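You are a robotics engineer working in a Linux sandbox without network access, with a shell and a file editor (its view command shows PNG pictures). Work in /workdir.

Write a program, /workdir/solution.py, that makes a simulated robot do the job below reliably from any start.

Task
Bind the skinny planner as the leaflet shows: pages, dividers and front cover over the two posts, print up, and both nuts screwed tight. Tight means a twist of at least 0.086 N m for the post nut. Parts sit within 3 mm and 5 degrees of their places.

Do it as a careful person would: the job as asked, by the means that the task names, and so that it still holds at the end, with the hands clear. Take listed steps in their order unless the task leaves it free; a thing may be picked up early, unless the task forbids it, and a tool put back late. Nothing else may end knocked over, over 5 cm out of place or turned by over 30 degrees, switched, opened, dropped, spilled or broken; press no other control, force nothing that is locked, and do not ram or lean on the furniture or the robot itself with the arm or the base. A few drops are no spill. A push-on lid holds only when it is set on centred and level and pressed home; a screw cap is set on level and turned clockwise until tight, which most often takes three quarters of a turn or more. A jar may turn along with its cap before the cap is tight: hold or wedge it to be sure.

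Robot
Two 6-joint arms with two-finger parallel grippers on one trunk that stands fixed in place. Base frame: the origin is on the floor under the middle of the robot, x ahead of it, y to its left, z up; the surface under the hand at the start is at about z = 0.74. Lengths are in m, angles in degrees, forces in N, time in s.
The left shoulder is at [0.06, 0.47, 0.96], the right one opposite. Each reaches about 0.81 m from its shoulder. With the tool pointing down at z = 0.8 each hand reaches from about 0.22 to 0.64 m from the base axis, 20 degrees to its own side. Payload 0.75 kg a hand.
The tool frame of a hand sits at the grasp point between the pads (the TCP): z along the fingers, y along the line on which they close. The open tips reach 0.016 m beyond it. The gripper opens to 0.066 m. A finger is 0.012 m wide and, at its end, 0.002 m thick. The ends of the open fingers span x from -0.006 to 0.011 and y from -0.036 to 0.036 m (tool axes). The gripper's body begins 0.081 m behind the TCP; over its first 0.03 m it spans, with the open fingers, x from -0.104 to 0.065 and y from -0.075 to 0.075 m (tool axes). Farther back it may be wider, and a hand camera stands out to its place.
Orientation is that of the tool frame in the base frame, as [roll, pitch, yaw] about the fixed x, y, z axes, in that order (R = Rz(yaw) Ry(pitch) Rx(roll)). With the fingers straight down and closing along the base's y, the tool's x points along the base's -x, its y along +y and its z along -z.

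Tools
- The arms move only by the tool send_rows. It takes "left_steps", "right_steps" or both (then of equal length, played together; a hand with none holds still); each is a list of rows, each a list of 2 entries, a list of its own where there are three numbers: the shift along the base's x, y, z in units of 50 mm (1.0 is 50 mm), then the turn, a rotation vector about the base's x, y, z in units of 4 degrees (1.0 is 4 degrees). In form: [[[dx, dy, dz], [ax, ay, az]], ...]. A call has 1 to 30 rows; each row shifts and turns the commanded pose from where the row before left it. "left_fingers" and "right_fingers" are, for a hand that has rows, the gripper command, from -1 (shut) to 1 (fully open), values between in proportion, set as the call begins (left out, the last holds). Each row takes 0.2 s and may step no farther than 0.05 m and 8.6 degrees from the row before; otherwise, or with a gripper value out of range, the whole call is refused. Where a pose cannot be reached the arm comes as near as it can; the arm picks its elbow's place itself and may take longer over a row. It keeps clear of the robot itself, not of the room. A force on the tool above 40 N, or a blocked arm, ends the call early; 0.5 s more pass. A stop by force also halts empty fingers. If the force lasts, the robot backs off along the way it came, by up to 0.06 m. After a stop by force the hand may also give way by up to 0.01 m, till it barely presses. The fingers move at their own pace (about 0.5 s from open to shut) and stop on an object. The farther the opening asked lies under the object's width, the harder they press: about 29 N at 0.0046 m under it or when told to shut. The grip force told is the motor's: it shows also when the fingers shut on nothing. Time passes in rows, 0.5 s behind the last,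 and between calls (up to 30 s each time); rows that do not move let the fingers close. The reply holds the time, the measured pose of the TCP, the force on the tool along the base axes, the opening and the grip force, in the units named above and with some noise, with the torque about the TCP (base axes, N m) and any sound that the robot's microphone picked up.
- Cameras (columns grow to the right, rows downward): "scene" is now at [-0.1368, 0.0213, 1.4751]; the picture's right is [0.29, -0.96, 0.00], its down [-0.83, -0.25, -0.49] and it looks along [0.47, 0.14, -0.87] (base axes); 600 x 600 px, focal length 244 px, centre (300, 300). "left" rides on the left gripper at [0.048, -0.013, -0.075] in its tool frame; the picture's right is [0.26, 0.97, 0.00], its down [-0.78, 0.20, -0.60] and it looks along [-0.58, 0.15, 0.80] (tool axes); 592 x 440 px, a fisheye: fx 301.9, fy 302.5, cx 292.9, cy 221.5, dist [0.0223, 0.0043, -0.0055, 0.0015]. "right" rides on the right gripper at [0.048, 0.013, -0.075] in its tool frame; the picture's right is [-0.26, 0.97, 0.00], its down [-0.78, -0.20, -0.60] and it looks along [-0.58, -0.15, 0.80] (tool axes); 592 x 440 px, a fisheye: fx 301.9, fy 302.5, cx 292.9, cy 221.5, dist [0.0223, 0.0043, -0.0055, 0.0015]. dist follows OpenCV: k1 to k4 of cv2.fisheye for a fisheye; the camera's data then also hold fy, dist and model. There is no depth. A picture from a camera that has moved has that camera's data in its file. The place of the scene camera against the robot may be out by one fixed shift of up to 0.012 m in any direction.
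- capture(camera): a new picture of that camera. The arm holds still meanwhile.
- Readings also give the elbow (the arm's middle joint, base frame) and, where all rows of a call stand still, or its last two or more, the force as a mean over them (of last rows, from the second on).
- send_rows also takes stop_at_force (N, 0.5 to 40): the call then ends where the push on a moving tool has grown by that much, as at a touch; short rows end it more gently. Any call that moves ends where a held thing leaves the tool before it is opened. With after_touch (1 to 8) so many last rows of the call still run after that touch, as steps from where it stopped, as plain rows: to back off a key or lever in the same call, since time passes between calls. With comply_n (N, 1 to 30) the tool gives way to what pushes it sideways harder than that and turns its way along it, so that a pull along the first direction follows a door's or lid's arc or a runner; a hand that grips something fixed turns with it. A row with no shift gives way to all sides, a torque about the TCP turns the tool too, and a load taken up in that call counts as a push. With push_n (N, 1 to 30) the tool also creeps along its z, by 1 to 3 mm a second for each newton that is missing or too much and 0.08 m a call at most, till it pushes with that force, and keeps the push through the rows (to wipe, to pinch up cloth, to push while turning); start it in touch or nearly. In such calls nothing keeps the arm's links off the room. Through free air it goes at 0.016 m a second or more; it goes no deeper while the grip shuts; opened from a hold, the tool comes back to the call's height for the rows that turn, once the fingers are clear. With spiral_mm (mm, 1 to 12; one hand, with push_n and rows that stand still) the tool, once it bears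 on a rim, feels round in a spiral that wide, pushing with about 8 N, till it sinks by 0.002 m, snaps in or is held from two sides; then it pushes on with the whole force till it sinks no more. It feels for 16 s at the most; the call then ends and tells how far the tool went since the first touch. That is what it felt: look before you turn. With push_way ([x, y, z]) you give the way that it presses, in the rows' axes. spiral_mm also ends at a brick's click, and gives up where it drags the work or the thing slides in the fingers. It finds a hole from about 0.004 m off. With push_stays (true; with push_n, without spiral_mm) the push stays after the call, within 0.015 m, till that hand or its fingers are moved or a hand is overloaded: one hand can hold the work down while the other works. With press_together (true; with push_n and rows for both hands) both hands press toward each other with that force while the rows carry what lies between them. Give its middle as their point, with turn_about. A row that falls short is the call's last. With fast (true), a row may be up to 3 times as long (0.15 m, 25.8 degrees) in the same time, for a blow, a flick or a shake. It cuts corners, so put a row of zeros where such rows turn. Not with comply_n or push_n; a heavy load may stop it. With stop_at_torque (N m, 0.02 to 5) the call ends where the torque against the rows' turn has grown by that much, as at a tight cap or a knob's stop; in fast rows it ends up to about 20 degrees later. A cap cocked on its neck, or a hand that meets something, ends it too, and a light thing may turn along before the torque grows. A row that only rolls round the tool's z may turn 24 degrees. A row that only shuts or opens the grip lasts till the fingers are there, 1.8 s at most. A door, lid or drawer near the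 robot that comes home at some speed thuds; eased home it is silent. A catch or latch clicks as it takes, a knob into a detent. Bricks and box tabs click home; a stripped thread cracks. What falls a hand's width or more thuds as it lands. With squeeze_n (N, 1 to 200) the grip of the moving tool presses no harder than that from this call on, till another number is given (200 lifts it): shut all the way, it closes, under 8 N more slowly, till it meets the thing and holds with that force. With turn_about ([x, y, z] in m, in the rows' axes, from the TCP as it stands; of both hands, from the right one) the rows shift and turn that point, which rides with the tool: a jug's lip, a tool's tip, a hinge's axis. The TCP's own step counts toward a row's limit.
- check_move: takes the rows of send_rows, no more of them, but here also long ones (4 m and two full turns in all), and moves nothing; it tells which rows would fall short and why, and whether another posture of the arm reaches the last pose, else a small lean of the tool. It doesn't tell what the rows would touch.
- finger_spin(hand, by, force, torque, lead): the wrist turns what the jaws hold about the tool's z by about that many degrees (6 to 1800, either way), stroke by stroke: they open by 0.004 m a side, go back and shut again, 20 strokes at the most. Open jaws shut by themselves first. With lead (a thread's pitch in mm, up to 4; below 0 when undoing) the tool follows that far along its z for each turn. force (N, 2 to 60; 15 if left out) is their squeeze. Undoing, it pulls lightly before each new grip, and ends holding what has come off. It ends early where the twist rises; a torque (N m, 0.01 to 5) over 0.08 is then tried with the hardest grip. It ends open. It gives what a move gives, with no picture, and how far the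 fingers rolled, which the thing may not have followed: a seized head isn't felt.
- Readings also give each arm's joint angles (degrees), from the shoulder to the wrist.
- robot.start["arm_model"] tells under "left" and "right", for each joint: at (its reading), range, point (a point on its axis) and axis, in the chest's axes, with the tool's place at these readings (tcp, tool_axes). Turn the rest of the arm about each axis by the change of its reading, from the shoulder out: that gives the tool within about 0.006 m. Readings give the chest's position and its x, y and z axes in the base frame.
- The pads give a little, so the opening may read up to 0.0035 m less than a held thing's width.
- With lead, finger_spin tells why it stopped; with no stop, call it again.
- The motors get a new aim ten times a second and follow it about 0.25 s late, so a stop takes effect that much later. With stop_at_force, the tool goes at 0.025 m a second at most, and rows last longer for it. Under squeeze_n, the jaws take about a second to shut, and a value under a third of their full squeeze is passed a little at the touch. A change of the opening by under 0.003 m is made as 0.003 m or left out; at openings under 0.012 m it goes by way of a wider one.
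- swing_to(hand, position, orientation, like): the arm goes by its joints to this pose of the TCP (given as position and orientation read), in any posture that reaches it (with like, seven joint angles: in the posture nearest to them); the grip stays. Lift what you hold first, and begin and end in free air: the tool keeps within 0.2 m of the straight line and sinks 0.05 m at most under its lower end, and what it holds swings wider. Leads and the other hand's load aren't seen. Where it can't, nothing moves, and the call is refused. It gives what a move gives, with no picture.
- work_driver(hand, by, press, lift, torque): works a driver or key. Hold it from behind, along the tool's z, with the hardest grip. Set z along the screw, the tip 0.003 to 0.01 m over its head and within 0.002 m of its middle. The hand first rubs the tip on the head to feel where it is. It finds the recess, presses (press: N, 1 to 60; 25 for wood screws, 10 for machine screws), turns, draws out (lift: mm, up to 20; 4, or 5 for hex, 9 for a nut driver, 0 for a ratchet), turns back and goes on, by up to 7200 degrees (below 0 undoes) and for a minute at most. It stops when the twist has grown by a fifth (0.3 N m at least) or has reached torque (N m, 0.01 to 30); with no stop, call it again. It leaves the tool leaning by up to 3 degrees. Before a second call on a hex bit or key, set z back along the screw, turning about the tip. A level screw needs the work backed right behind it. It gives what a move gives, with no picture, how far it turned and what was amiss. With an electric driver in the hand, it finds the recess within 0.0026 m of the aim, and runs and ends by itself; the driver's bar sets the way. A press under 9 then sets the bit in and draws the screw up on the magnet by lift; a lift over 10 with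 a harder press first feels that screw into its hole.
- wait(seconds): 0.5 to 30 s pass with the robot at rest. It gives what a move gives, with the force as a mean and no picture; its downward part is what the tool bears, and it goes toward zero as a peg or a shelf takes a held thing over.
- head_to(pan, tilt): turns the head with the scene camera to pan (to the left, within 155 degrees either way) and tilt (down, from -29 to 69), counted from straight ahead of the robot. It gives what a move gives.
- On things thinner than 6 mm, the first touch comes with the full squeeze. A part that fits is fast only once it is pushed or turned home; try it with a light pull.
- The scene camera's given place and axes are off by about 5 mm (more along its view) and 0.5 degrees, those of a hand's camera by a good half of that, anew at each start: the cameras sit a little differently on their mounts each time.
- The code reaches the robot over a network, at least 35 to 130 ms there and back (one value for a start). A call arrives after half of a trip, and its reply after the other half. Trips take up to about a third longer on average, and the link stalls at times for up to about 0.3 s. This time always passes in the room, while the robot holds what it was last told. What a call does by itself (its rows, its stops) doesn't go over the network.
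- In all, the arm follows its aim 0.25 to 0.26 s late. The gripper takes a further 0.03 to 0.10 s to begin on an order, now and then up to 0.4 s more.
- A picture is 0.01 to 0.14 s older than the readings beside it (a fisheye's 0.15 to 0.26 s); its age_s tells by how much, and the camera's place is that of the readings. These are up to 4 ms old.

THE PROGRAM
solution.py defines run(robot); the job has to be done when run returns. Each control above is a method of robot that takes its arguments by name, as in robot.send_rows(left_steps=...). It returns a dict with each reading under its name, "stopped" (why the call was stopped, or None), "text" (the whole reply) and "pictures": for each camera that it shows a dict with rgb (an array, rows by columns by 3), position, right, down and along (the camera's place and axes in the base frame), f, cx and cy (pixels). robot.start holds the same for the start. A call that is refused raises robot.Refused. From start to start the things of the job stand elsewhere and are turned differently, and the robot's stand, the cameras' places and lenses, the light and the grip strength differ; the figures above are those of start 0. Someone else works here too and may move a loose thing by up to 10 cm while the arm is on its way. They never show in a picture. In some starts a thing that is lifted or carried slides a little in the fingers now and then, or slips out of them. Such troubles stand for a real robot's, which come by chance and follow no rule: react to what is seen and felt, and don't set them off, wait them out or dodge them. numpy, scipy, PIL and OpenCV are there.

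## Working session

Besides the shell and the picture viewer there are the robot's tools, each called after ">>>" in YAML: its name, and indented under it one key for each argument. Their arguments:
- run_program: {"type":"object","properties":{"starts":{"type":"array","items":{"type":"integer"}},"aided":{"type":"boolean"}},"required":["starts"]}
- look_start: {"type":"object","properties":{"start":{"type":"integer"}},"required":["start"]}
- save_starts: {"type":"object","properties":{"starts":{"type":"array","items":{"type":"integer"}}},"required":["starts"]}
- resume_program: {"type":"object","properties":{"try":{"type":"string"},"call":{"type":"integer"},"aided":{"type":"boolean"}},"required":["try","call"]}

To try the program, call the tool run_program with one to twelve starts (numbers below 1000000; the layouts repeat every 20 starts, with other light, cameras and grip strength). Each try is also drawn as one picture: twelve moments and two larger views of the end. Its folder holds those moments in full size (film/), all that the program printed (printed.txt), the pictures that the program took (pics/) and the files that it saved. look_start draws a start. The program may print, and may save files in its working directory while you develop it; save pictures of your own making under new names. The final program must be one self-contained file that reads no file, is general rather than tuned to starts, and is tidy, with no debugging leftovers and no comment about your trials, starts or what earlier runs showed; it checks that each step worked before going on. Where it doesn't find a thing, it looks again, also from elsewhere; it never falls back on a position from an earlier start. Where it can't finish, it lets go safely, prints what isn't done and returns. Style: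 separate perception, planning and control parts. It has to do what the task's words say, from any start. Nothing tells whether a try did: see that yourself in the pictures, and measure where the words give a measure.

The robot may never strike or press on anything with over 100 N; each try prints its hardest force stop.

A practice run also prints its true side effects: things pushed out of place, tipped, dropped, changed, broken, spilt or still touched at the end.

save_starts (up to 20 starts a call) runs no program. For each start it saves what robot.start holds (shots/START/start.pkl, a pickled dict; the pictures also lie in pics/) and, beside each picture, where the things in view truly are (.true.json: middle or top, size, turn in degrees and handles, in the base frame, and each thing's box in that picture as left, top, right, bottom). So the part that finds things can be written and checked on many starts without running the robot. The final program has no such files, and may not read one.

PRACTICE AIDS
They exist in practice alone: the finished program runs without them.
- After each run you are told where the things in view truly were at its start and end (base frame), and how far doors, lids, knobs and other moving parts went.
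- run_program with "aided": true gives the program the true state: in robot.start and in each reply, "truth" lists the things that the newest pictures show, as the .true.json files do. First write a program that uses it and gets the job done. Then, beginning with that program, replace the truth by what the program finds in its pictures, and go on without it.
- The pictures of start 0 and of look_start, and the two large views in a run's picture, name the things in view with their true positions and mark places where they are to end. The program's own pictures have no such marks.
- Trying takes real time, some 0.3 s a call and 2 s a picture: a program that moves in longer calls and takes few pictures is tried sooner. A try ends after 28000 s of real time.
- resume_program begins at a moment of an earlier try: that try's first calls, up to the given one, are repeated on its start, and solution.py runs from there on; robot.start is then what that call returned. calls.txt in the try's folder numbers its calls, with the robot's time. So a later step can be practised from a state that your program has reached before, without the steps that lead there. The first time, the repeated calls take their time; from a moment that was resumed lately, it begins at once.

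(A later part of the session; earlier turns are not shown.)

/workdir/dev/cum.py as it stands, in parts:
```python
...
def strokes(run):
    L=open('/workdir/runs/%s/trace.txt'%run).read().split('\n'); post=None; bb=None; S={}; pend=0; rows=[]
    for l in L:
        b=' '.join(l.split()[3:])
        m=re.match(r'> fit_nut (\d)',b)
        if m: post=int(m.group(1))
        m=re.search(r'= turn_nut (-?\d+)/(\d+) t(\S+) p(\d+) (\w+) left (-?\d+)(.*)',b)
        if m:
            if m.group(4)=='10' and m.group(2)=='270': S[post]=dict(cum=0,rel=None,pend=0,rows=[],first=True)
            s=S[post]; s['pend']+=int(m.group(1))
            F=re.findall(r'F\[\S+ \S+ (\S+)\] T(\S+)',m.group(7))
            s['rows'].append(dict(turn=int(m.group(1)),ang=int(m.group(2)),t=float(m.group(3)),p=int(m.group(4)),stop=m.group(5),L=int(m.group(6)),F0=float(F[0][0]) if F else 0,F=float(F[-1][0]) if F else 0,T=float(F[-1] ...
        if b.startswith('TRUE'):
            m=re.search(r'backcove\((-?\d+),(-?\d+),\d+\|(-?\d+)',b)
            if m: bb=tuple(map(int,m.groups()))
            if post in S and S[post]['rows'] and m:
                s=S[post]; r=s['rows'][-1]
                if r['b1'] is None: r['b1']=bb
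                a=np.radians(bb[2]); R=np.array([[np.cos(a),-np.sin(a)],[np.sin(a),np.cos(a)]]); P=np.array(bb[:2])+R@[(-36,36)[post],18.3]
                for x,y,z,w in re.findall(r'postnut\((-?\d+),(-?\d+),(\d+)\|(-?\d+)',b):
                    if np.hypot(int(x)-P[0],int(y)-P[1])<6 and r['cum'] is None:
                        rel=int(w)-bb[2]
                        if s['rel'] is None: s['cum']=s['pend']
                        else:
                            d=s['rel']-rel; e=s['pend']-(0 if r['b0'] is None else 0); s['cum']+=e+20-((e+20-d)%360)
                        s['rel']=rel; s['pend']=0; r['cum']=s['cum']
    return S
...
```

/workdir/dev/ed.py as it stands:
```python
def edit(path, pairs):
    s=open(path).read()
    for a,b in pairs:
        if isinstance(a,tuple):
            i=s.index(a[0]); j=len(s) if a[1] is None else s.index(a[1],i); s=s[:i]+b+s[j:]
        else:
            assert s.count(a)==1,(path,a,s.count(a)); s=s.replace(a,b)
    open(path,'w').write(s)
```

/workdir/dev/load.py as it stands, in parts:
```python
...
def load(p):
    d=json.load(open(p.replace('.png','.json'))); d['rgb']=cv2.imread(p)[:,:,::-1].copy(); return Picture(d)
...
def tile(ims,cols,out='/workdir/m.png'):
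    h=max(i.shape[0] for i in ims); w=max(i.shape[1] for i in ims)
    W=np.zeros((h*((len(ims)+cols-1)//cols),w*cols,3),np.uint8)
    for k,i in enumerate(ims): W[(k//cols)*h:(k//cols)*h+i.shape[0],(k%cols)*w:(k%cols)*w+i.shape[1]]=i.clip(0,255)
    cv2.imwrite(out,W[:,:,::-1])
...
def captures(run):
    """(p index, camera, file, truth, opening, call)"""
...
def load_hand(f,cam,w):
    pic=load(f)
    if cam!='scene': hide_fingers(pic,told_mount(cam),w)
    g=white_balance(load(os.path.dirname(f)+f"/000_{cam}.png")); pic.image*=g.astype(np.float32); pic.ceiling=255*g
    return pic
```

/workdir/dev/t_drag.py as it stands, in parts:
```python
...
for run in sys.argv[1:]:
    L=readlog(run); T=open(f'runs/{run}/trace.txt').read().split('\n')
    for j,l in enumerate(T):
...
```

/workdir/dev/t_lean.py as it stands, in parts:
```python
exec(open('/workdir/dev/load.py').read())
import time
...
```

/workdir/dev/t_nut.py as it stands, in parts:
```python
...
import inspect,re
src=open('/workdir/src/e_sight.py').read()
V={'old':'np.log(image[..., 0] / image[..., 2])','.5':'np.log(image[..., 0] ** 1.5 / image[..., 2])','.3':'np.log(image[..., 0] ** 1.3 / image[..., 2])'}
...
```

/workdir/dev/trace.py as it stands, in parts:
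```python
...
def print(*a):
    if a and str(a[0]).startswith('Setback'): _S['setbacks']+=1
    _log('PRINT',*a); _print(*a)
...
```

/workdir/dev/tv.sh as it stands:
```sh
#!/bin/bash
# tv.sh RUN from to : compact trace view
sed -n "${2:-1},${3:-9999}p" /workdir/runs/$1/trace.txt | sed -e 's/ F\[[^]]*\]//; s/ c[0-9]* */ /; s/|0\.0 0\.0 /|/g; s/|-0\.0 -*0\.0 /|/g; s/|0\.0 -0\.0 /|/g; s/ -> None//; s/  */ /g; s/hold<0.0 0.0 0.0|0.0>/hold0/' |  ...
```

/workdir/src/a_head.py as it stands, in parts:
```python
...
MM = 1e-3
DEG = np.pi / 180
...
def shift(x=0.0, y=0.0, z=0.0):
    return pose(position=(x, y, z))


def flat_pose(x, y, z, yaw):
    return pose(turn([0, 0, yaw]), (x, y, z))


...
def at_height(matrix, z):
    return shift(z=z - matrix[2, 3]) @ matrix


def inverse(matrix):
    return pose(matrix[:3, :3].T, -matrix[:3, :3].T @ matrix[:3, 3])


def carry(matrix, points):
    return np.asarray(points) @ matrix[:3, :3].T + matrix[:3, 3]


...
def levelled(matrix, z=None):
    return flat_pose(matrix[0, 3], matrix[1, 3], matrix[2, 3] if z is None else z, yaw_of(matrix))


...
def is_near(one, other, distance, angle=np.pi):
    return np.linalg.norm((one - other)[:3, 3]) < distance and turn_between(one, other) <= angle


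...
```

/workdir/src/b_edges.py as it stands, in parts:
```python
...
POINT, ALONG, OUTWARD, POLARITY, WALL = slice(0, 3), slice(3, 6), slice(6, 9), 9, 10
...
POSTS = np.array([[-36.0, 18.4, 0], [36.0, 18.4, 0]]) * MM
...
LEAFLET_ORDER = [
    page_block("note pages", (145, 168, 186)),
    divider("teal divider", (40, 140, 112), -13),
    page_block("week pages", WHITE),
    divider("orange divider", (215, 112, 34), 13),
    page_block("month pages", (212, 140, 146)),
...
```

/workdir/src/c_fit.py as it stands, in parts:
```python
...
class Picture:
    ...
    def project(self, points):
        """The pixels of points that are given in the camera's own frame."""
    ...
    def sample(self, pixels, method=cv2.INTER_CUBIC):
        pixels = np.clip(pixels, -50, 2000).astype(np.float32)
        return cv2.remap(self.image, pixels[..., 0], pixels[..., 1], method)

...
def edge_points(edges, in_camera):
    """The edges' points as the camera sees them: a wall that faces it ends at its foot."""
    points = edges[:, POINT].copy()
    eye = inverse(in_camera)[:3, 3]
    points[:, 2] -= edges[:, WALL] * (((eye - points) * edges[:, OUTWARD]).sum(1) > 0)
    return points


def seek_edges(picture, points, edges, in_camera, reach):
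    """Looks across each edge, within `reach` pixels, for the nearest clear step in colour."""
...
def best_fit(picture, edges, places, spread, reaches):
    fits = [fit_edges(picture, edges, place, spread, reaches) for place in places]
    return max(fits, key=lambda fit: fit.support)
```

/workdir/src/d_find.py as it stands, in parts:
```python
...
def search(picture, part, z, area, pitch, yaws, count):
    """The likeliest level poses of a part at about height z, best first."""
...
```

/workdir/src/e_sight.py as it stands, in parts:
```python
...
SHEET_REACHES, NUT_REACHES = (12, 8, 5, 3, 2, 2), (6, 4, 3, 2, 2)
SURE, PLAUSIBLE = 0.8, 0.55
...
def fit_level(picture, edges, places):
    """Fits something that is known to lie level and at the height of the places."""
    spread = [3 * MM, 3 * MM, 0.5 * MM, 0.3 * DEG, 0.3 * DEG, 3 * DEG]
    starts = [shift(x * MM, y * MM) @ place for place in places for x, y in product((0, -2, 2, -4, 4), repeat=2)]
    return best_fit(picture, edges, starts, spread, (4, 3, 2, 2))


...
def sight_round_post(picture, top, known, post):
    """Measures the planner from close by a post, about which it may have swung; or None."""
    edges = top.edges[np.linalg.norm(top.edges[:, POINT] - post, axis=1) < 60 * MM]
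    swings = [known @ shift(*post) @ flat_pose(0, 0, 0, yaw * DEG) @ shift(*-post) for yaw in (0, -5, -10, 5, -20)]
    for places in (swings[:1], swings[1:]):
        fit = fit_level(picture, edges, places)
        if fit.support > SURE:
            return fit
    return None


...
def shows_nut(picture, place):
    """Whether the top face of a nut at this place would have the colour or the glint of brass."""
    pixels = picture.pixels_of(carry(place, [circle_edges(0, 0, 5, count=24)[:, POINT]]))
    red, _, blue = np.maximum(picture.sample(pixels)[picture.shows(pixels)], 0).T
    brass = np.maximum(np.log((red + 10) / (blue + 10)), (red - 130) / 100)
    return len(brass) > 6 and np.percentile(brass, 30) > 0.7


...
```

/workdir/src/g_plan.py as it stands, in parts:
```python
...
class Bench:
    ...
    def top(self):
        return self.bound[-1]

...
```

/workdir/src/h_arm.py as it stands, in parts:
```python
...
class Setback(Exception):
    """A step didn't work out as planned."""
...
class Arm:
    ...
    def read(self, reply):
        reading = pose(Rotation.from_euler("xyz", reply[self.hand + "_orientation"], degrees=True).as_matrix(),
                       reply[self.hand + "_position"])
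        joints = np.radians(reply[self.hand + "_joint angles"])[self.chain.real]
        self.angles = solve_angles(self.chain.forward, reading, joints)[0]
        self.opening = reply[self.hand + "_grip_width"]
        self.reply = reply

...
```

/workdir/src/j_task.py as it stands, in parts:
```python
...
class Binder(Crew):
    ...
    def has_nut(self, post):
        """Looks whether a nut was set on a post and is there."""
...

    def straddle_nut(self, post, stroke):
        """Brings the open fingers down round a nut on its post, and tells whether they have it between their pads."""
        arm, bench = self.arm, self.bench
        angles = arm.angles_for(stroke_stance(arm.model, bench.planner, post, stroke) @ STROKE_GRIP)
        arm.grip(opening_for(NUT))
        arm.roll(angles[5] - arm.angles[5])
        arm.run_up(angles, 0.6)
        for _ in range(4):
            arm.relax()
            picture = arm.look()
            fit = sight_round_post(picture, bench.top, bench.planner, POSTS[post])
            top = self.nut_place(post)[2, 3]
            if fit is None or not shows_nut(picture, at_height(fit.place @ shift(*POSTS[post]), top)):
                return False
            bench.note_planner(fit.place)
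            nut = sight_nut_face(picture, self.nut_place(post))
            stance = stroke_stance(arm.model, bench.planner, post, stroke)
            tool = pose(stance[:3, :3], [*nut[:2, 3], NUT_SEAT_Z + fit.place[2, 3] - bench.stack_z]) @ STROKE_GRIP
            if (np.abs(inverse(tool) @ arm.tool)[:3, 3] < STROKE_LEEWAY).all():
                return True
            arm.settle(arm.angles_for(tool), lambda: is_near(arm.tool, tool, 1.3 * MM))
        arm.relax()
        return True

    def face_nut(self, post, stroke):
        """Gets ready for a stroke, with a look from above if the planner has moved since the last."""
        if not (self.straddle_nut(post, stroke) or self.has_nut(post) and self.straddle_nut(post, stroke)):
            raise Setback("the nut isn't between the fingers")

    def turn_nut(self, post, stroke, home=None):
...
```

View /workdir/m.png

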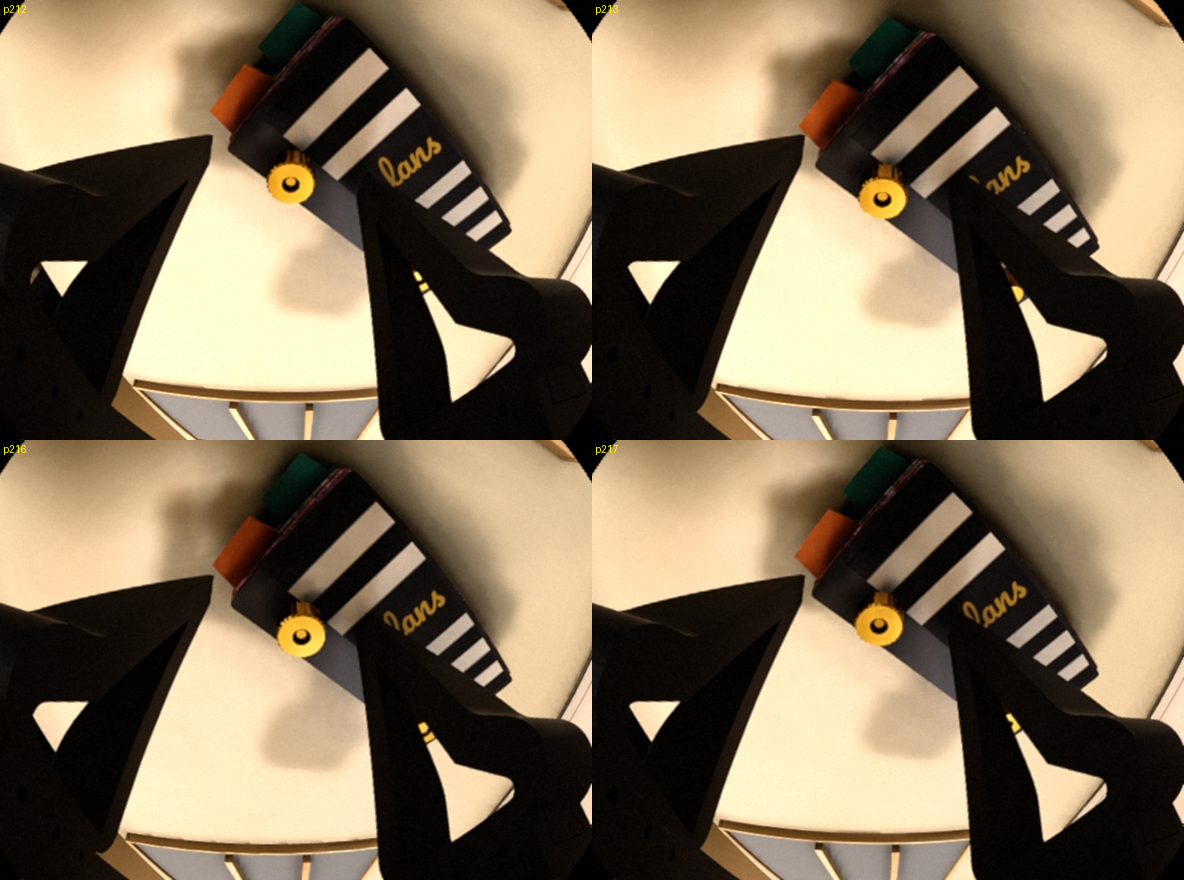

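```bash
cd /workdir; grep -c "sight_round_post.*None" runs/02[0-6]*/trace.txt | grep -v ":0"; cat > dev/t_round.py <<'E'
exec(open('/workdir/dev/load.py').read())
import re,random
cv2.setNumThreads(1)
random.seed(1); top=LEAFLET_ORDER[-1]
cases=[]
for d in sorted(glob.glob('/workdir/runs/02[3-6]*')):
    run=os.path.basename(d); post=0
    if not os.path.exists(d+'/trace.txt'): continue
    mine=[]
    for l in open(d+'/trace.txt'):
        m=re.search(r'> fit_nut (\d)',l)
        if m: post=int(m[1])
        m=re.search(r' p(\d+) .*sight_round_post front cover <([^>]*)> -> (\S+) ?(\S*)',l)
        if m: mine.append((run,int(m[1]),post,[float(v) for v in m[2].replace('|',' ').split()],m[4] if m[3]=='fit' else None))
    none=[c for c in mine if c[4] is None]
    cases+=none[:3]+random.sample([c for c in mine if c[4]],min(1,len(mine)-len(none)))
caps={}
for run,p,post,k,sup in cases:
    if run not in caps: caps={run:{c[0]:c for c in captures(run)}}
    _,cam,f,T,w,_=caps[run][p]
    pic=load_hand(f,cam,w); known=flat_pose(k[0]*MM,k[1]*MM,k[2]*MM,k[5]*DEG)
    edges=top.edges[np.linalg.norm(top.edges[:, POINT] - POSTS[post], axis=1) < 60 * MM]
    best=None
    starts=[shift(x*MM,y*MM,z*MM)@known@flat_pose(0,0,0,a*DEG) for x,y in product(range(-12,13,6),repeat=2) for z in (0,) for a in (0,-12)]
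    b=best_fit(pic,top.edges,starts,[6*MM]*3+[3*DEG]*3,SHEET_REACHES)
    b=best_fit(pic,edges,[b.place],[2*MM]*3+[1*DEG]*3,(4,3,2,2))
    # false fits
    pic.pose=levelled(b.place,k[2]*MM)@inverse(b.place)@pic.pose; true=levelled(b.place,k[2]*MM)
    t=fit_level(pic,edges,[true]); false=[]
    for _ in range(8):
        g=shift(*np.random.uniform(-12,12,2)*MM)@true@shift(*POSTS[post])@flat_pose(0,0,0,np.random.uniform(-15,15)*DEG)@shift(*-POSTS[post])
        q=fit_level(pic,edges,[g])
        if not is_near(q.place,true,1.5*MM,1.5*DEG): false.append(q.support)
    print(run[-3:],p,post,sup,'true %.2f'%t.support,'false max %.2f'%max(false+[0]),flush=True)
E
timeout 570 python dev/t_round.py
```

```text
runs/020_start6/trace.txt:1
runs/021_start301/trace.txt:1
runs/021_start304/trace.txt:1
runs/021_start311/trace.txt:1
runs/021_start312/trace.txt:1
runs/021_start313/trace.txt:1
runs/021_start316/trace.txt:4
runs/021_start6/trace.txt:2
runs/021_start8/trace.txt:2
runs/022_start202/trace.txt:4
runs/022_start210/trace.txt:6
runs/022_start217/trace.txt:1
runs/022_start301/trace.txt:3
runs/022_start7/trace.txt:1
runs/022_start9/trace.txt:5
runs/023_start200/trace.txt:1
runs/023_start219/trace.txt:2
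runs/023_start417/trace.txt:1
runs/026_start541/trace.txt:18
runs/026_start542/trace.txt:8
runs/026_start543/trace.txt:1
runs/026_start547/trace.txt:1
runs/026_start549/trace.txt:1
runs/026_start550/trace.txt:4
runs/026_start553/trace.txt:1
runs/026_start556/trace.txt:1
200 168 1 None true 0.37 false max 0.69
200 120 0 0.97 true 0.97 false max 0.75
210 125 0 0.93 true 0.91 false max 0.55
214 144 1 0.91 true 0.91 false max 0.46
219 152 1 None true 0.14 false max 0.49
219 163 1 None true 0.97 false max 0.72
219 95 0 0.94 true 0.94 false max 0.43
404 203 1 0.97 true 0.96 false max 0.56
406 153 1 0.97 true 0.97 false max 0.64
408 142 1 0.93 true 0.92 false max 0.73
411 149 1 0.96 true 0.95 false max 0.57
412 181 1 0.97 true 0.96 false max 0.81
413 151 0 0.97 true 0.97 false max 0.63
417 200 1 None true 0.12 false max 0.11
417 102 0 0.94 true 0.92 false max 0.66
540 196 1 0.97 true 0.97 false max 0.67
541 213 1 None true 0.79 false max 0.45
541 217 1 None true 0.78 false max 0.52
541 223 1 None true 0.79 false max 0.54
541 126 0 0.93 true 0.93 false max 0.30
542 265 1 None true 0.78 false max 0.17
542 272 1 None true 0.78 false max 0.50
542 277 1 None true 0.79 false max 0.31
542 253 1 0.93 true 0.92 false max 0.54
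543 158 0 None true 0.16 false max 0.38
543 225 1 0.97 true 0.97 false max 0.54
545 133 0 0.87 true 0.88 false max 0.46
547 250 1 None true 0.15 false max 0.23
547 259 1 0.98 true 0.98 false max 0.40
549 182 1 None true 0.19 false max 0.70
549 153 0 0.88 true 0.88 false max 0.66
550 244 0 None true 0.10 false max 0.11
550 314 1 None true 0.78 false max 0.50
550 318 1 None true 0.76 false max 0.27
550 387 1 0.89 true 0.89 false max 0.30
553 163 0 None true 0.43 false max 0.19
553 144 0 0.97 true 0.97 false max 0.48
555 216 1 0.97 true 0.97 false max 0.59
556 277 1 None true 0.09 false max 0.09
556 125 0 0.95 true 0.93 false max 0.66
```

```bash
cd /workdir; cat src/d_find.py; cat > dev/t_round2.py <<'E'
exec(open('/workdir/dev/load.py').read())
import re
top=LEAFLET_ORDER[-1]; ims=[]
for run,p,post in (('026_start541',213,1),('026_start542',265,1),('026_start550',318,1),('026_start545',133,0)):
    for l in open(f'runs/{run}/trace.txt'):
        m=re.search(r' p%d .*sight_round_post front cover <([^>]*)>'%p,l)
        if m: k=[float(v) for v in m[1].replace('|',' ').split()]
    _,cam,f,T,w,_={c[0]:c for c in captures(run)}[p]
    pic=load_hand(f,cam,w); known=flat_pose(k[0]*MM,k[1]*MM,k[2]*MM,k[5]*DEG)
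    edges=top.edges[np.linalg.norm(top.edges[:, POINT] - POSTS[post], axis=1) < 60 * MM]
    starts=[shift(x*MM,y*MM,z*MM)@known@flat_pose(0,0,0,a*DEG) for x,y in product(range(-12,13,6),repeat=2) for z in (0,) for a in (0,-12)]
    b=best_fit(pic,top.edges,starts,[6*MM]*3+[3*DEG]*3,SHEET_REACHES)
    b=best_fit(pic,edges,[b.place],[2*MM]*3+[1*DEG]*3,(4,3,2,2))
    pts=edge_points(edges,b.in_camera); found,across,pol,clear,vis=seek_edges(pic,pts,edges,b.in_camera,2)
    px=pic.project(carry(b.in_camera,pts)); miss=np.abs(((px-found)*across).sum(1))
    im=cv2.resize((255*(pic.image.clip(0,255)/255)**.6).astype(np.uint8),None,fx=2,fy=2,interpolation=cv2.INTER_CUBIC)
    for u,v,c,m in zip(px,vis,clear,miss):
        if v: cv2.circle(im,tuple(np.round(u*2+.5).astype(int)),1,(0,255,0) if c and m<1 else (255,0,0) if c else (0,0,255),2)
    c=px[vis].mean(0)*2; x0=int(np.clip(c[0]-280,0,1184-560)); y0=int(np.clip(c[1]-230,0,880-460)); ims.append(im[y0:y0+460,x0:x0+560]); print(b.support,vis.sum(),len(edges))
tile(ims,2)
E
python dev/t_round2.py
```

```text
def hide_fingers(picture, mount, opening):
    """Marks the two wedges of a hand camera's picture that its fingers fill."""
    for side in (1, -1):
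        wedge = picture.project(carry(inverse(mount), finger_corners(opening, side) * MM))
        wedge[0] += 900 * unit(wedge[0] - wedge[1])
        wedge[-1] += 900 * unit(wedge[-1] - wedge[-2])
        picture.hide(wedge)


def hide_part(picture, part, place):
    """Marks what a part in the hand covers."""
    corners = part.underside(place)
    corners = np.vstack([corners, corners + part.thickness * place[:3, 2]])
    shares = np.linspace(0, 1, 8)[:, None, None]
    points = (corners + shares * (np.roll(corners, 1, 0) - corners)).reshape(-1, 3)
    picture.hide(cv2.convexHull(picture.pixels_of(points).astype(np.float32))[:, 0])


def fit_mount(picture, tool, opening):
    """The camera's pose in the tool frame, from where the fingers' ends appear; or None."""
    for sideways, along in (((0, -2, 2), (0,)), ((0, -3, 3, -6, 6, -9, 9), (0, -5, 5))):
        starts = [tool @ shift(x * MM, y * MM, z * MM) for x, y, z in product(sideways, sideways, along)]
        fit = best_fit(picture, finger_edges(opening), starts, [3 * MM] * 3 + [1e-4] * 3, (9, 6, 4, 2))
        if fit.support > 0.8:
            break
    return inverse(fit.in_camera) if fit.support > 0.7 else None


def contrast_features(image):
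    """Brightness and two hues as logarithms, so that exposure and colour cast only add to them."""
    red, green, blue = np.moveaxis(np.log(np.maximum(np.asarray(image, np.float32), 0) + 25), -1, 0)
    return np.stack([(red + green + blue) / 3, 2 * (red - green), 2 * (blue - green)], -1)


def appearance(image, part):
    """What a part is searched by. Round a plain sheet, all colours that are far from its own count alike."""
    if not part.is_plain:
        return contrast_features(image)
    way = (contrast_features(image) - contrast_features(part.colour)) * np.float32([0.5, 1, 1])
    far = np.linalg.norm(way, axis=-1, keepdims=True)
    return np.concatenate([way / (0.3 + far), far ** 2 / (0.04 + far ** 2)], -1)


def top_view(picture, z, area, pitch):
    """The picture laid on a level plane; rows run along the base's x, columns along its y."""
    x0, x1, y0, y1 = area
    x, y = np.meshgrid(np.arange(x0, x1, pitch), np.arange(y0, y1, pitch), indexing="ij")
    pixels = picture.pixels_of(np.stack([x, y, np.full_like(x, z)], -1))
    return picture.sample(pixels, cv2.INTER_LINEAR), picture.shows(pixels)


def drawn(part, yaw, pitch, ground, margin=10 * MM):
    """The part on a plain ground as a top view would show it, and the area that counts."""
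    fine = 3
    reach = max(np.linalg.norm(patch, axis=1).max() for patch, _ in part.patches) * MM + margin
    half = int(reach / pitch) + 1
    size = (2 * half + 1) * fine
    image = np.full((size, size, 3), ground, np.float32)
    area = np.zeros((size, size), np.float32)
    for patch, colour in part.patches:
        corners = np.array(patch) * MM @ turn([0, 0, yaw])[:2, :2].T / pitch * fine + (size - 1) / 2
        polygon = [np.round(corners[:, ::-1]).astype(np.int32)]
        cv2.fillPoly(image, polygon, colour)
        cv2.fillPoly(area, polygon, 1)
        cv2.polylines(area, polygon, True, 1, int(2 * margin / pitch * fine))
    image, area = (cv2.resize(a, None, fx=1 / fine, fy=1 / fine, interpolation=cv2.INTER_AREA)
                   for a in (image, area))
    return appearance(cv2.GaussianBlur(image, (0, 0), 0.8), part), area


def peaks(scores, area, pitch, spacing, count):
    """The highest points of a top view's scores, as (row, column, x, y), best first."""
    scores = scores.astype(np.float32)
    for _ in range(count):
        row, column = np.unravel_index(scores.argmax(), scores.shape)
        yield row, column, area[0] + row * pitch, area[2] + column * pitch
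        cv2.circle(scores, (int(column), int(row)), int(spacing / pitch), -9, -1)


def under(values, kernel):
    return cv2.filter2D(values, -1, kernel, borderType=cv2.BORDER_CONSTANT)


def search(picture, part, z, area, pitch, yaws, count):
    """The likeliest level poses of a part at about height z, best first."""
    image, shown = top_view(picture, z, area, pitch)
    shown = shown.astype(np.float32)
    view = appearance(cv2.GaussianBlur(image, (0, 0), 0.6), part) * shown[..., None]
    energy, channels = (view ** 2).sum(2), range(view.shape[2])
    best, best_yaw = np.full(shown.shape, -1.0), np.zeros(shown.shape)
    for yaw in yaws:
        drawings = [drawn(part, yaw, pitch, ground) for ground in (TRAY_COLOUR, TABLE_COLOUR)]
        weight = drawings[0][1]
        seen = under(shown, weight) + 1e-3
        means = np.stack([under(view[..., k], weight) / seen for k in channels], -1)
        spread = np.maximum(under(energy, weight) - seen * (means ** 2).sum(2), 0)
        for drawing, _ in drawings:
            drawing = drawing - np.average(drawing.reshape(weight.size, -1), 0, weight.ravel())
            kernel = drawing * weight[..., None]
            overlap = sum(under(view[..., k], kernel[..., k]) - means[..., k] * under(shown, kernel[..., k])
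                          for k in channels)
            own = (kernel * drawing).sum()
            likeness = overlap / np.sqrt(own * (spread + 0.1 * own))
            best_yaw[likeness > best] = yaw
            best = np.maximum(best, likeness)
    return [flat_pose(x, y, z, best_yaw[row, column])
            for row, column, x, y in peaks(best, area, pitch, part.width / 2, count)]
0.7850467289719626 214 258
0.7752293577981652 218 258
0.7627906976744186 215 258
0.8743455497382199 191 264
```

View /workdir/m.png

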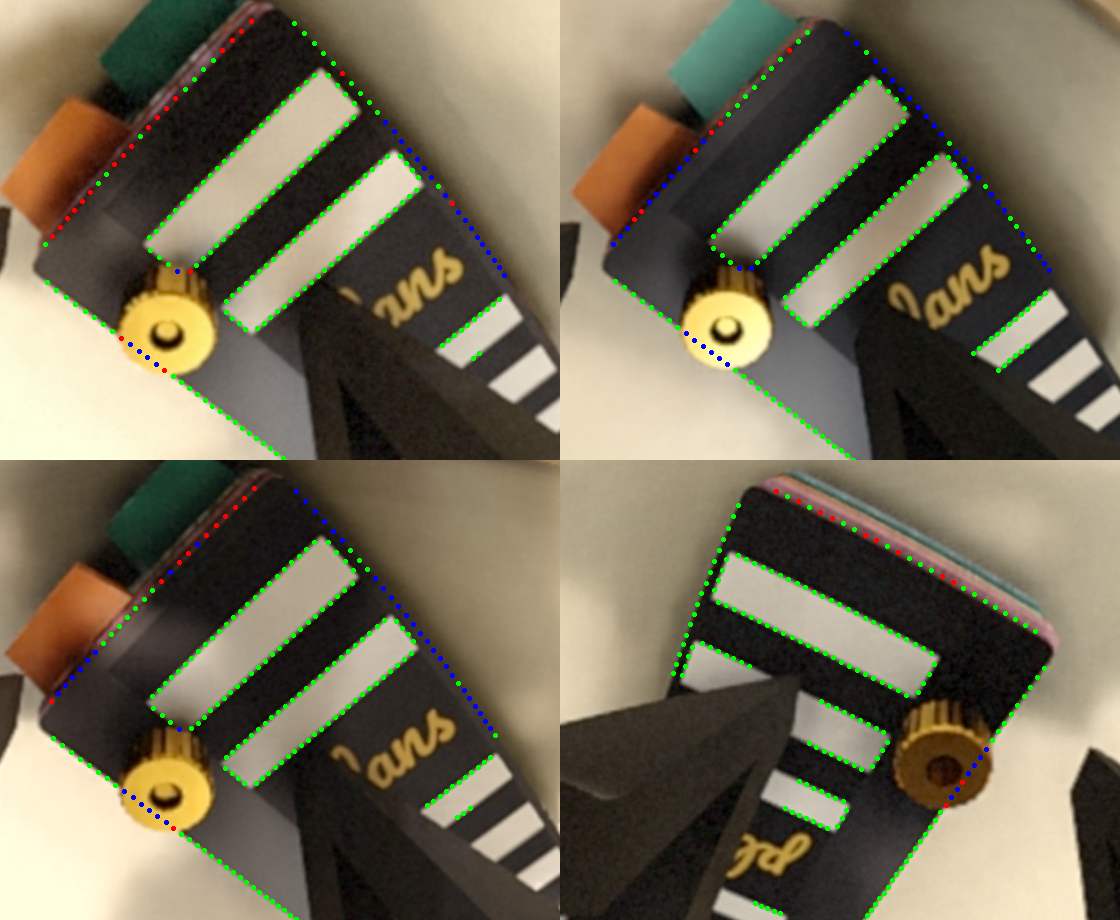

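```bash
cd /workdir; python - <<'E'
exec(open('dev/ed.py').read())
edit('src/e_sight.py',[('''about which it may have swung; or None."""''','''about which it may have swung."""'''),
('''    for places in (swings[:1], swings[1:]):
        fit = fit_level(picture, edges, places)
        if fit.support > SURE:
            return fit
    return None
''','''    fit = fit_level(picture, edges, swings[:1])
    return fit if fit.support > SURE else fit_level(picture, edges, swings)
''')])
edit('src/j_task.py',[('''    def straddle_nut(self, post, stroke):
        """Brings the open fingers down round a nut on its post, and tells whether they have it between their pads."""
''','''    def straddle_nut(self, post, stroke, enough):
        """Brings the open fingers down round a nut on its post, and tells whether they have it between their pads.

        The picture has to bear out enough of the cover's edges.
        """
'''),
('''            if fit is None or not shows_nut(picture, at_height(fit.place @ shift(*POSTS[post]), top)):''','''            if fit.support < enough or not shows_nut(picture, at_height(fit.place @ shift(*POSTS[post]), top)):'''),
('''        if not (self.straddle_nut(post, stroke) or self.has_nut(post) and self.straddle_nut(post, stroke)):
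            raise Setback("the nut isn't between the fingers")
''','''        if self.straddle_nut(post, stroke, 0.74):
            return
        if not (self.has_nut(post) and self.straddle_nut(post, stroke, PLAUSIBLE)):
            raise Setback("the nut isn't between the fingers")
''')])
E
dev/tv.sh 026_start550 1 99999 170 | sed -n '/fit_nut 1/,$p' | grep -v "sight_\|face_nut\|> has_nut\|make_room" | sed -e 's/TRUE.*postnut(\([^)]*\)) postnut(\([^)]*\)).*/TRUE nuts \1  \2/' | awk '{k=$0; sub(/^ *[0-9.]+ p[0-9]+ */,"",k); if(k!=last)print; last=k}' | head -120
```

```text
1773.7 p271 > fit_nut 1
1795.5 p274 TRUE backcove(325,254,757|154,t0) notepage(325,253,745|154,t0) tealtab(320,256,749|154,t0) weekpage(325,254,753|154,t0) orantab(320,255,757|153,t0) montpage(3
1795.5 p274 = has_nut -> False 
1798.9 p274 MODE lay leg 3.6 right hold<1.3 0.0 -0.7|0.0 30.0 0.0> <317.2 -182.9 756.0|60.0>-><317.2 -182.9 757.5|0.0 -66.0 120.0> relay
1821.7 p276 = pick nut leg 3.6 right hold<1.3 0.0 -0.7|0.0 30.0 0.0> <313.6 -184.1 756.0|60.0>-><317.2 -182.9 757.5|0.0 -66.0 120.0> relay toolT<315.8 -177.8 839.0|0.2 30
1827.2 p277 TRUE postnut(304,-181,829|-88,t65)
1827.2 p278 = look_with_load -> . toolT<321.8 -184.6 840.9|-0.3 -35.3 120.0> w13.8 gripT<7.8 -0.3 5.6|-0.0 30.0 -0.0> 
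1827.2 p278 > put_down <317.2 -182.9 757.5|0.0 -66.0 120.0>
1836.4 p278 = lower_and_let_go <317.2 -182.9 757.5|0.0 -66.0 120.0> 0.001 toolT<319.6 -180.5 844.1|-0.9 -36.5 121.6> w65.6 
1836.4 p278 > overview <317.2 -182.9 757.5|120.0>
1842.9 p279 TRUE postnut(301,-182,754|-62,t90)
1842.9 p280 = overview -> . 
1842.9 p280 = spot_tray [<404.7 -169.8 750.0|7.0>, <404.7 -169.8 750.0|2.0>, <404.7 -169.8 750.0|12.0>, <404.7 -169.8 750.0|-3.0>, <404.7 -169.8 750.0|17.0>] -> <403.3 -1
1842.9 p280 = spot_nuts 0.756 [0.1172, 0.5172, -0.3829, 0.01715] -> [<314.0 -178.9 756.0|0.0>] 
1852.2 p282 = choose_leg nut <316.9 -185.2 753.3|0.1 90.0 -61.7> <289.1 251.5 785.0|91.8> [<313.6 -184.1 756.0|60.0>] False -> leg 8.8 right hold<0.8 0.0 1.3|0.0 -60.0 0.
1872.0 p284 = pick nut leg 8.8 right hold<0.8 0.0 1.3|0.0 -60.0 0.0> <311.3 -177.3 753.3|0.2 90.0 119.3>-><335.0 0.0 753.0|0.0 30.0 60.0> relay toolT<307.6 -174.7 838.6|0
1876.4 p285 TRUE postnut(320,-7,818|-81,t144)
1876.4 p286 = look_with_load -> . toolT<332.4 -10.0 828.8|0.4 -29.2 59.2> w13.6 gripT<-10.1 0.0 2.8|0.0 -60.0 0.0> 
1876.4 p286 > put_down <335.0 0.0 753.0|0.0 30.0 60.0>
1886.3 p286 = lower_and_let_go <335.0 0.0 753.0|0.0 30.0 60.0> 0.001 toolT<335.6 1.3 839.3|0.4 -31.3 59.1> w65.6 
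1890.5 p286 = choose_leg nut <335.0 0.0 753.0|0.0 30.0 60.0> <289.1 251.5 785.0|91.8> [<313.6 -184.1 756.0|60.0>, <311.3 -177.3 753.3|0.2 90.0 119.3>] False -> leg 0.2 le
1894.8 p287 TRUE postnut(318,-4,745|-74,t180)
1894.8 p287 = choose_leg nut <320.3 -6.0 750.0|-60.0> <289.1 251.5 785.0|91.8> [<313.6 -184.1 756.0|60.0>, <311.3 -177.3 753.3|0.2 90.0 119.3>] True -> leg 0.2 left hold<
1910.9 p288 = pick nut leg 0.2 left hold<1.5 0.0 0.0|0.0> <320.7 -6.0 750.0|-60.0>-><289.1 251.5 785.0|91.8> last toolT<319.2 -4.6 815.8|-0.4 1.0 -59.6> w13.6 gripT<0.7 0
1910.9 p288 > set_nut 1
1918.3 p289 TRUE postnut(305,276,823|78,t179)
1918.3 p290 TRUE nuts 349,221,772|75,t0  305,276,823|78,t179
1918.3 p290 = look_with_load -> . toolT<309.4 274.7 833.2|-0.1 -0.7 92.0> w13.6 gripT<0.2 -0.5 7.1|0.0> 
1927.1 p290 = set_on left T<289.1 251.1 790.1|91.6> err [-1.6 -0.6 0.3 -0.2 0.1 0.4] 
1929.8 p290 = wiggle left z790.5 
1932.6 p291 TRUE nuts 349,221,772|75,t0  300,278,829|77,t180
1932.6 p291 = look_with_load -> . toolT<303.9 277.4 839.3|0.1 -0.0 91.8> w13.6 gripT<0.2 -0.5 7.2|0.0> 
1941.1 p291 = set_on left T<289.1 251.0 790.2|91.6> err [-2. 1.8 -3.2 0.2 0.5 0.1] 
1950.1 p291 = turn_nut 273/270 t0.060 p10 free left 1886 z785.8 w13.6 T0.08 -> z784.3 w13.6 F[-6.3 3.8 2.2] T0.07
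1962.9 p292 TRUE backcove(319,255,757|150,t0) tealtab(315,257,749|150,t0) weekpage(319,255,753|150,t0) orantab(315,257,757|149,t0) montpage(319,255,761|149,t0) strifron(3
1962.9 p293 TRUE nuts 341,220,772|71,t0  278,257,772|167,t180
1962.9 p293 = has_nut -> True 
1962.9 p293 > run_down 1 <289.1 251.5 775.0|152.5>
1969.4 p294 TRUE nuts 340,220,771|71,t0  278,256,772|168,t180
1980.8 p296 TRUE nuts 340,220,772|71,t0  278,256,772|167,t180
1995.2 p297 = turn_nut 334/334 t0.060 p12 free left 1556 z785.1 w13.6 T-0.02 -> z784.3 w13.6 F[-5.0 1.8 5.7] T0.24
2003.7 p298 TRUE backcove(322,250,757|147,t0) tealtab(318,253,749|147,t0) weekpage(322,250,753|147,t0) orantab(317,252,757|147,t0) montpage(322,250,761|146,t0) strifron(3
2003.7 p299 TRUE nuts 342,215,772|69,t0  281,254,772|199,t180
2023.8 p301 = turn_nut 334/334 t0.060 p12 free left 1224 z787.9 w13.6 T0.08 -> z786.8 w13.8 F[-3.3 1.5 4.3] T0.18
2032.3 p302 TRUE backcove(325,250,757|146,t0) tealtab(321,253,749|146,t0) weekpage(325,250,753|146,t0) orantab(321,252,757|146,t0) montpage(325,250,761|145,t0) strifron(3
2032.3 p303 TRUE nuts 345,215,772|68,t0  285,255,772|227,t180
2048.7 p305 = turn_nut 334/334 t0.060 p12 free left 890 z786.7 w13.6 T0.05 -> z786.1 w13.8 F[-2.7 1.3 5.7] T0.16
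2057.2 p306 TRUE nuts 342,216,772|66,t0  284,258,772|260,t180
2072.7 p307 = turn_nut 333/334 t0.060 p12 free left 558 z787.2 w13.6 T-0.05 -> z786.6 w13.6 F[-2.9 2.0 6.1] T0.22
2081.6 p308 TRUE nuts 344,215,772|66,t0  286,257,772|-72,t180
2094.7 p309 = turn_nut 334/334 t0.060 p12 free left 224 z786.1 w13.6 T0.09 -> z785.5 w13.6 F[-3.5 3.4 6.3] T0.20
2103.3 p310 TRUE nuts 343,214,772|66,t0  285,256,772|-41,t180
2118.9 p313 = turn_nut 132/135 t0.060 p12 free left 92 z786.3 w13.6 T0.19 -> z786.0 w13.6 F[4.5 -6.0 4.9] T0.13
2118.9 p313 > tighten 1
2125.6 p314 TRUE nuts 344,215,772|65,t0  286,258,772|185,t180
2136.4 p316 = has_nut -> True 
2144.2 p317 TRUE nuts 344,214,771|65,t0  287,257,771|186,t180
2144.2 p318 ! tighten Setback the nut isn't between the fingers
2144.2 p318 ! fit_nut Setback the nut isn't between the fingers
2144.2 p318 PRINT Setback: the nut isn't between the fingers.
2148.9 p318 > fit_nut 1
2157.5 p319 TRUE backcove(333,248,757|143,t0) tealtab(329,251,749|144,t0) weekpage(333,248,753|144,t0) orantab(329,251,757|143,t0) montpage(333,248,761|143,t0) strifron(3
2157.5 p320 TRUE nuts 351,212,772|65,t0  294,255,772|176,t180
2163.1 p322 = has_nut -> True 
2163.1 p322 > run_down 1 <291.1 255.7 775.0|142.4>
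2163.1 p322 > tighten 1
2171.0 p323 TRUE nuts 351,212,772|65,t0  294,256,772|176,t180
2187.9 p326 = turn_nut 55/54 t0.150 p16 free left 37 z782.6 w13.8 T0.13 -> z782.6 w13.8 F[-4.4 1.8 13.3] T0.15
2194.0 p327 TRUE nuts 352,212,772|64,t0  295,256,772|122,t180
2209.5 p328 = turn_nut 54/54 t0.150 p16 free left -15 z782.6 w13.6 T0.02 -> z783.1 w13.6 F[-3.7 3.0 12.5] T0.20
2215.6 p329 TRUE nuts 352,212,772|64,t0  295,256,772|69,t180
2229.7 p330 = turn_nut 54/54 t0.150 p16 free left -70 z782.5 w13.8 T0.11 -> z782.7 w13.8 F[-2.8 1.5 13.2] T0.17
2235.8 p331 TRUE nuts 353,212,772|64,t0  296,257,772|15,t180
2250.9 p332 = turn_nut 53/54 t0.150 p16 free left -124 z782.7 w13.8 T0.07 -> z782.8 w13.8 F[-3.4 2.6 10.9] T0.15
2257.0 p333 TRUE backcove(333,250,757|141,t0) tealtab(329,253,749|142,t0) orantab(329,252,757|141,t0) montpage(333,249,761|141,t0) postnut(350,213,772|64,t0) postnut(293,
2260.6 p334 TRUE nuts 350,213,772|64,t0  293,258,772|-34,t180
2271.7 p337 = has_nut -> True 
2279.2 p338 TRUE nuts 350,213,771|64,t0  293,258,772|-34,t180
2285.4 p339 TRUE nuts 350,213,772|64,t0  293,258,772|-34,t180
2299.3 p340 = turn_nut 54/54 t0.150 p16 free left -178 z782.5 w13.6 T0.14 -> z782.5 w13.6 F[-2.8 1.7 13.9] T0.20
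2305.4 p341 TRUE nuts 348,213,772|63,t0  293,259,772|-84,t180
2320.3 p342 = turn_nut 53/54 t0.150 p16 free left -231 z782.7 w13.8 T0.04 -> z782.9 w13.6 F[-3.5 3.0 11.3] T0.26
2326.4 p343 TRUE nuts 346,213,772|62,t0  291,260,772|223,t180
2347.3 p345 = turn_nut 29/30 t0.110 p16 free left -260 z782.5 w13.8 T0.07 -> z782.8 w13.8 F[-3.1 2.6 11.4] T0.13
2353.2 p346 TRUE backcove(330,251,757|138,t0) tealtab(327,254,749|139,t0) weekpage(330,251,753|139,t0) orantab(326,254,757|138,t0) strifron(330,250,765|138,t0) postnut(34
2362.0 p347 TRUE nuts 345,213,772|62,t0  291,262,772|194,t180
2376.8 p348 = turn_nut 30/30 t0.110 p16 free left -289 z782.5 w13.9 T0.06 -> z782.9 w13.8 F[-2.1 0.5 11.1] T0.25
2382.7 p349 TRUE nuts 342,214,772|62,t0  288,263,772|166,t180
2397.7 p349 = turn_nut 29/30 t0.110 p16 STOP left -318 z782.6 w13.8 T-0.02 -> z782.6 w13.8 F[1.4 -1.6 3.5] T0.05
2403.7 p350 TRUE nuts 345,212,772|61,t0  292,262,772|132,t180
2425.2 p352 = turn_nut 30/30 t0.110 p16 free left -348 z782.7 w13.8 T0.06 -> z782.7 w13.8 F[-2.5 1.6 10.8] T0.21
2431.1 p353 TRUE backcove(332,249,757|137,t0) weekpage(332,248,753|138,t0) orantab(327,251,757|137,t0) strifron(332,247,765|137,t0) postnut(345,211,772|62,t0) postnut(292
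2446.3 p353 = turn_nut 30/30 t0.110 p16 free left -378 z782.7 w13.8 T-0.03 -> z782.5 w13.6 F[-1.2 -0.1 13.8] T0.17
2452.3 p354 TRUE nuts 347,210,772|63,t0  293,259,772|85,t180
2467.2 p355 = turn_nut 30/30 t0.110 p16 free left -409 z782.5 w13.4 T0.00 -> z782.5 w13.4 F[-0.1 -0.4 12.9] T0.21
2473.2 p356 TRUE nuts 347,208,772|63,t0  293,258,772|58,t180
2488.3 p356 = turn_nut 29/30 t0.110 p16 free left -439 z782.6 w13.8 T0.07 -> z782.6 w13.6 F[-1.5 0.9 14.3] T0.25
2494.2 p357 TRUE nuts 345,209,772|63,t0  293,259,772|29,t180
2509.9 p357 = turn_nut 30/30 t0.110 p16 free left -469 z782.5 w13.8 T0.02 -> z782.5 w13.6 F[-2.4 2.5 14.7] T0.13
2515.8 p358 TRUE backcove(335,244,757|136,t0) tealtab(331,247,749|136,t0) weekpage(335,244,753|136,t0) orantab(330,247,757|136,t0) montpage(334,243,761|136,t0) strifron(3
2515.8 p359 TRUE nuts 347,206,772|62,t0  295,256,772|-2,t180
2535.9 p360 = turn_nut 30/30 t0.110 p16 free left -499 z782.5 w13.6 T0.06 -> z782.5 w13.6 F[1.1 -2.2 15.2] T0.19
2541.8 p361 TRUE nuts 347,206,772|62,t0  296,256,772|-34,t180
2556.7 p362 = turn_nut 30/30 t0.110 p16 free left -530 z782.6 w13.8 T0.04 -> z782.6 w13.6 F[-2.2 2.0 14.7] T0.17
2562.6 p363 TRUE nuts 347,203,772|61,t0  297,256,772|-65,t180
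2581.5 p365 = turn_nut 31/30 t0.110 p16 free left -559 z782.7 w13.6 T0.04 -> z782.5 w13.6 F[-1.0 0.7 14.0] T0.14
2587.4 p366 TRUE nuts 347,205,772|63,t0  295,256,772|265,t180
2602.6 p367 = turn_nut 31/30 t0.110 p16 free left -592 z782.5 w13.8 T0.07 -> z782.6 w13.6 F[1.4 -2.2 14.8] T0.17
2608.5 p368 TRUE backcove(337,241,757|135,t0) tealtab(334,244,749|135,t0) weekpage(338,241,753|135,t0) orantab(333,244,757|135,t0) montpage(337,241,761|135,t0) strifron(3
2608.5 p369 TRUE nuts 350,203,772|62,t0  299,254,772|235,t180
2627.5 p371 = turn_nut 31/30 t0.110 p16 free left -622 z782.4 w13.8 T0.06 -> z782.5 w13.6 F[0.8 -1.4 12.8] T0.11
2633.5 p372 TRUE nuts 351,200,772|62,t0  300,252,772|207,t180
2648.6 p372 = turn_nut 30/30 t0.110 p16 free left -652 z782.5 w13.6 T0.00 -> z782.6 w13.6 F[-2.0 1.4 14.9] T0.12
2654.4 p373 TRUE nuts 349,204,772|64,t0  297,254,772|175,t180
2673.7 p374 = turn_nut 30/30 t0.110 p16 free left -685 z782.7 w13.8 T-0.02 -> z782.5 w13.6 F[3.3 -3.1 10.2] T0.14
2679.6 p375 TRUE backcove(334,241,757|135,t0) weekpage(335,241,753|136,t0) orantab(330,244,757|135,t0) strifron(334,240,765|135,t0) postnut(347,203,772|63,t0) postnut(296
2679.6 p376 TRUE nuts 347,203,772|63,t0  296,254,772|148,t180
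2694.9 p376 = turn_nut 30/30 t0.110 p16 free left -714 z782.6 w13.6 T0.09 -> z782.6 w13.6 F[2.1 -1.9 11.9] T0.27
2700.8 p377 TRUE backcove(332,242,757|134,t0) tealtab(329,245,749|135,t0) weekpage(332,241,753|135,t0) montpage(331,241,761|134,t0) postnut(344,203,772|63,t0) postnut(294
2716.4 p377 = turn_nut 29/30 t0.110 p16 free left -743 z782.4 w13.8 T0.06 -> z782.5 w13.6 F[-0.1 -0.3 15.1] T0.26
```

```bash
cd /workdir; for d in runs/0[12]*_start*; do [ -f $d/trace.txt ] || continue; n=$(grep -c "postnut([0-9-]*,[0-9-]*,77[0-9]|[0-9-]*,t1[78][0-9])" $d/trace.txt); m=$(grep -c "postnut([0-9-]*,[0-9-]*,[0-9]*|[0-9-]*,t\(8[5-9]\|9[0-5]\))" $d/trace.txt); [ $n -gt 0 -o $m -gt 0 ] && echo $d onpost180=$n side=$m $(tail -n 3 $d/printed.txt | tr '\n' ' ' | cut -c1-110); done; cat dev/x13.py | head -80
```

```text
runs/018_start205 onpost180=0 side=1 Setback: the left arm can't reach [0.4 0.1 1. ]. Setback: the nut can't be found or reached. ABORTED by dev ca
runs/018_start217 onpost180=0 side=73 Setback: the turning of the nut was cut short (stopped in row 9 (left hand): the held thing left the tool; the
runs/024_start501 onpost180=0 side=1 Setback: the fingers didn't get down round the nut. Setback: the fingers didn't get down round the nut. ABORTE
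runs/024_start509 onpost180=0 side=2 Setback: the nut can't be found or reached. Setback: the nut can't be found or reached. ABORTED by dev cap
runs/026_start541 onpost180=0 side=1 Setback: the nut isn't between the fingers. Setback: the nut isn't between the fingers. ABORTED by dev cap
runs/026_start542 onpost180=0 side=1 Setback: the front cover didn't go onto the posts. Setback: the nut isn't between the fingers. The planner is
runs/026_start545 onpost180=0 side=1 Setback: dev drop. Setback: dev drop. The planner is bound and both nuts are tight.
runs/026_start547 onpost180=0 side=1 solution.py:2235: UserWarning: Gimbal lock detected. Setting third angle to zero since it is not possible to u
runs/026_start550 onpost180=125 side=1 Setback: the nut doesn't get tight. Setback: the nut doesn't get tight. ABORTED by dev cap
runs/026_start556 onpost180=0 side=111 Setback: the left arm fell short (stopped in row 8 (left hand): the force on the tool passed its limit at 43 N
# rescue experiment: sheets let go beside the posts, one nut laid on its side
_CAP_T=3000; _CAP_S=10
_X={'lay':False,'done':set()}
_ts=Binder.thread_sheet
def _thread(b):
    part=b.load.part; k=LEAFLET_ORDER.index(part)
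    R=np.random.default_rng(int(abs(b.robot.start['left_position'][0])*1e4)+int(b.robot.start['pictures']['scene']['rgb'][:50].sum()))
    ks=R.permutation(6)[:2]; Y=R.choice([6,24,27,30,33,36],6); A=R.choice([0,0,4,-4],6); _X['nut']=R.random()<.6
    if part in _X['done'] or k not in ks: return _ts(b)
    _X['done'].add(part); y,yaw=Y[k],A[k]
    place=at_height(b.bench.planner@flat_pose(0,y*MM,0,yaw*DEG),POST_TOP_Z+part.thickness+9*MM)
    b.arm.travel(place@b.load.grip); b.look_with_load(); b.arm.move(place@b.load.grip,pace=5*MM,rest=2)
    b.arm.grip(FULL_OPENING); _log('MODE let go beside posts',y,yaw)
    raise Setback('dev drop')
Binder.thread_sheet=_thread
_wrap(Binder,'draw_planner_clear',True)
_cl=Binder.choose_leg
def _choose(b,part,place,goal,visited,m):
    if part is NUT and _X['lay']:
        spots=[place] if _X['lay']==1 else b.bench.relay_spots(NUT)[3:9]
        legs=[l for arm in b.arms if arm.model.landmarks for spot in spots for l in plan_legs(b.bench,arm,NUT,place,[e@shift(z=1.5*MM)@tipped(0,s*66*DEG) for e in stances(NUT,spot) for s in (1,-1)],(30*DEG,-30*DEG),3)]
        leg=next((l for l in sorted(legs,key=lambda l:l.cost) if b.is_allowed(NUT,l)),None)
        if leg is not None:
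            leg.onward=replace(leg); _log('MODE lay',_sh(leg)); return leg
        _X['lay']=False
    return _cl(b,part,place,goal,visited,m)
Binder.choose_leg=_choose
_pd=Binder.put_down
def _put(b,place):
    _pd(b,place)
    if _X['lay'] and tilt_of(place)>1: _X['lay']=False; b.lost_at[NUT]=levelled(b.bench.places[NUT].pop(0))
Binder.put_down=_put
_fn0=Binder.fit_nut
def _fit(b,post):
    if post==1 and post not in _X['done'] and _X['nut']: _X['done'].add(post); _X['lay']=1
    _fn0(b,post)
Binder.fit_nut=_fit
```

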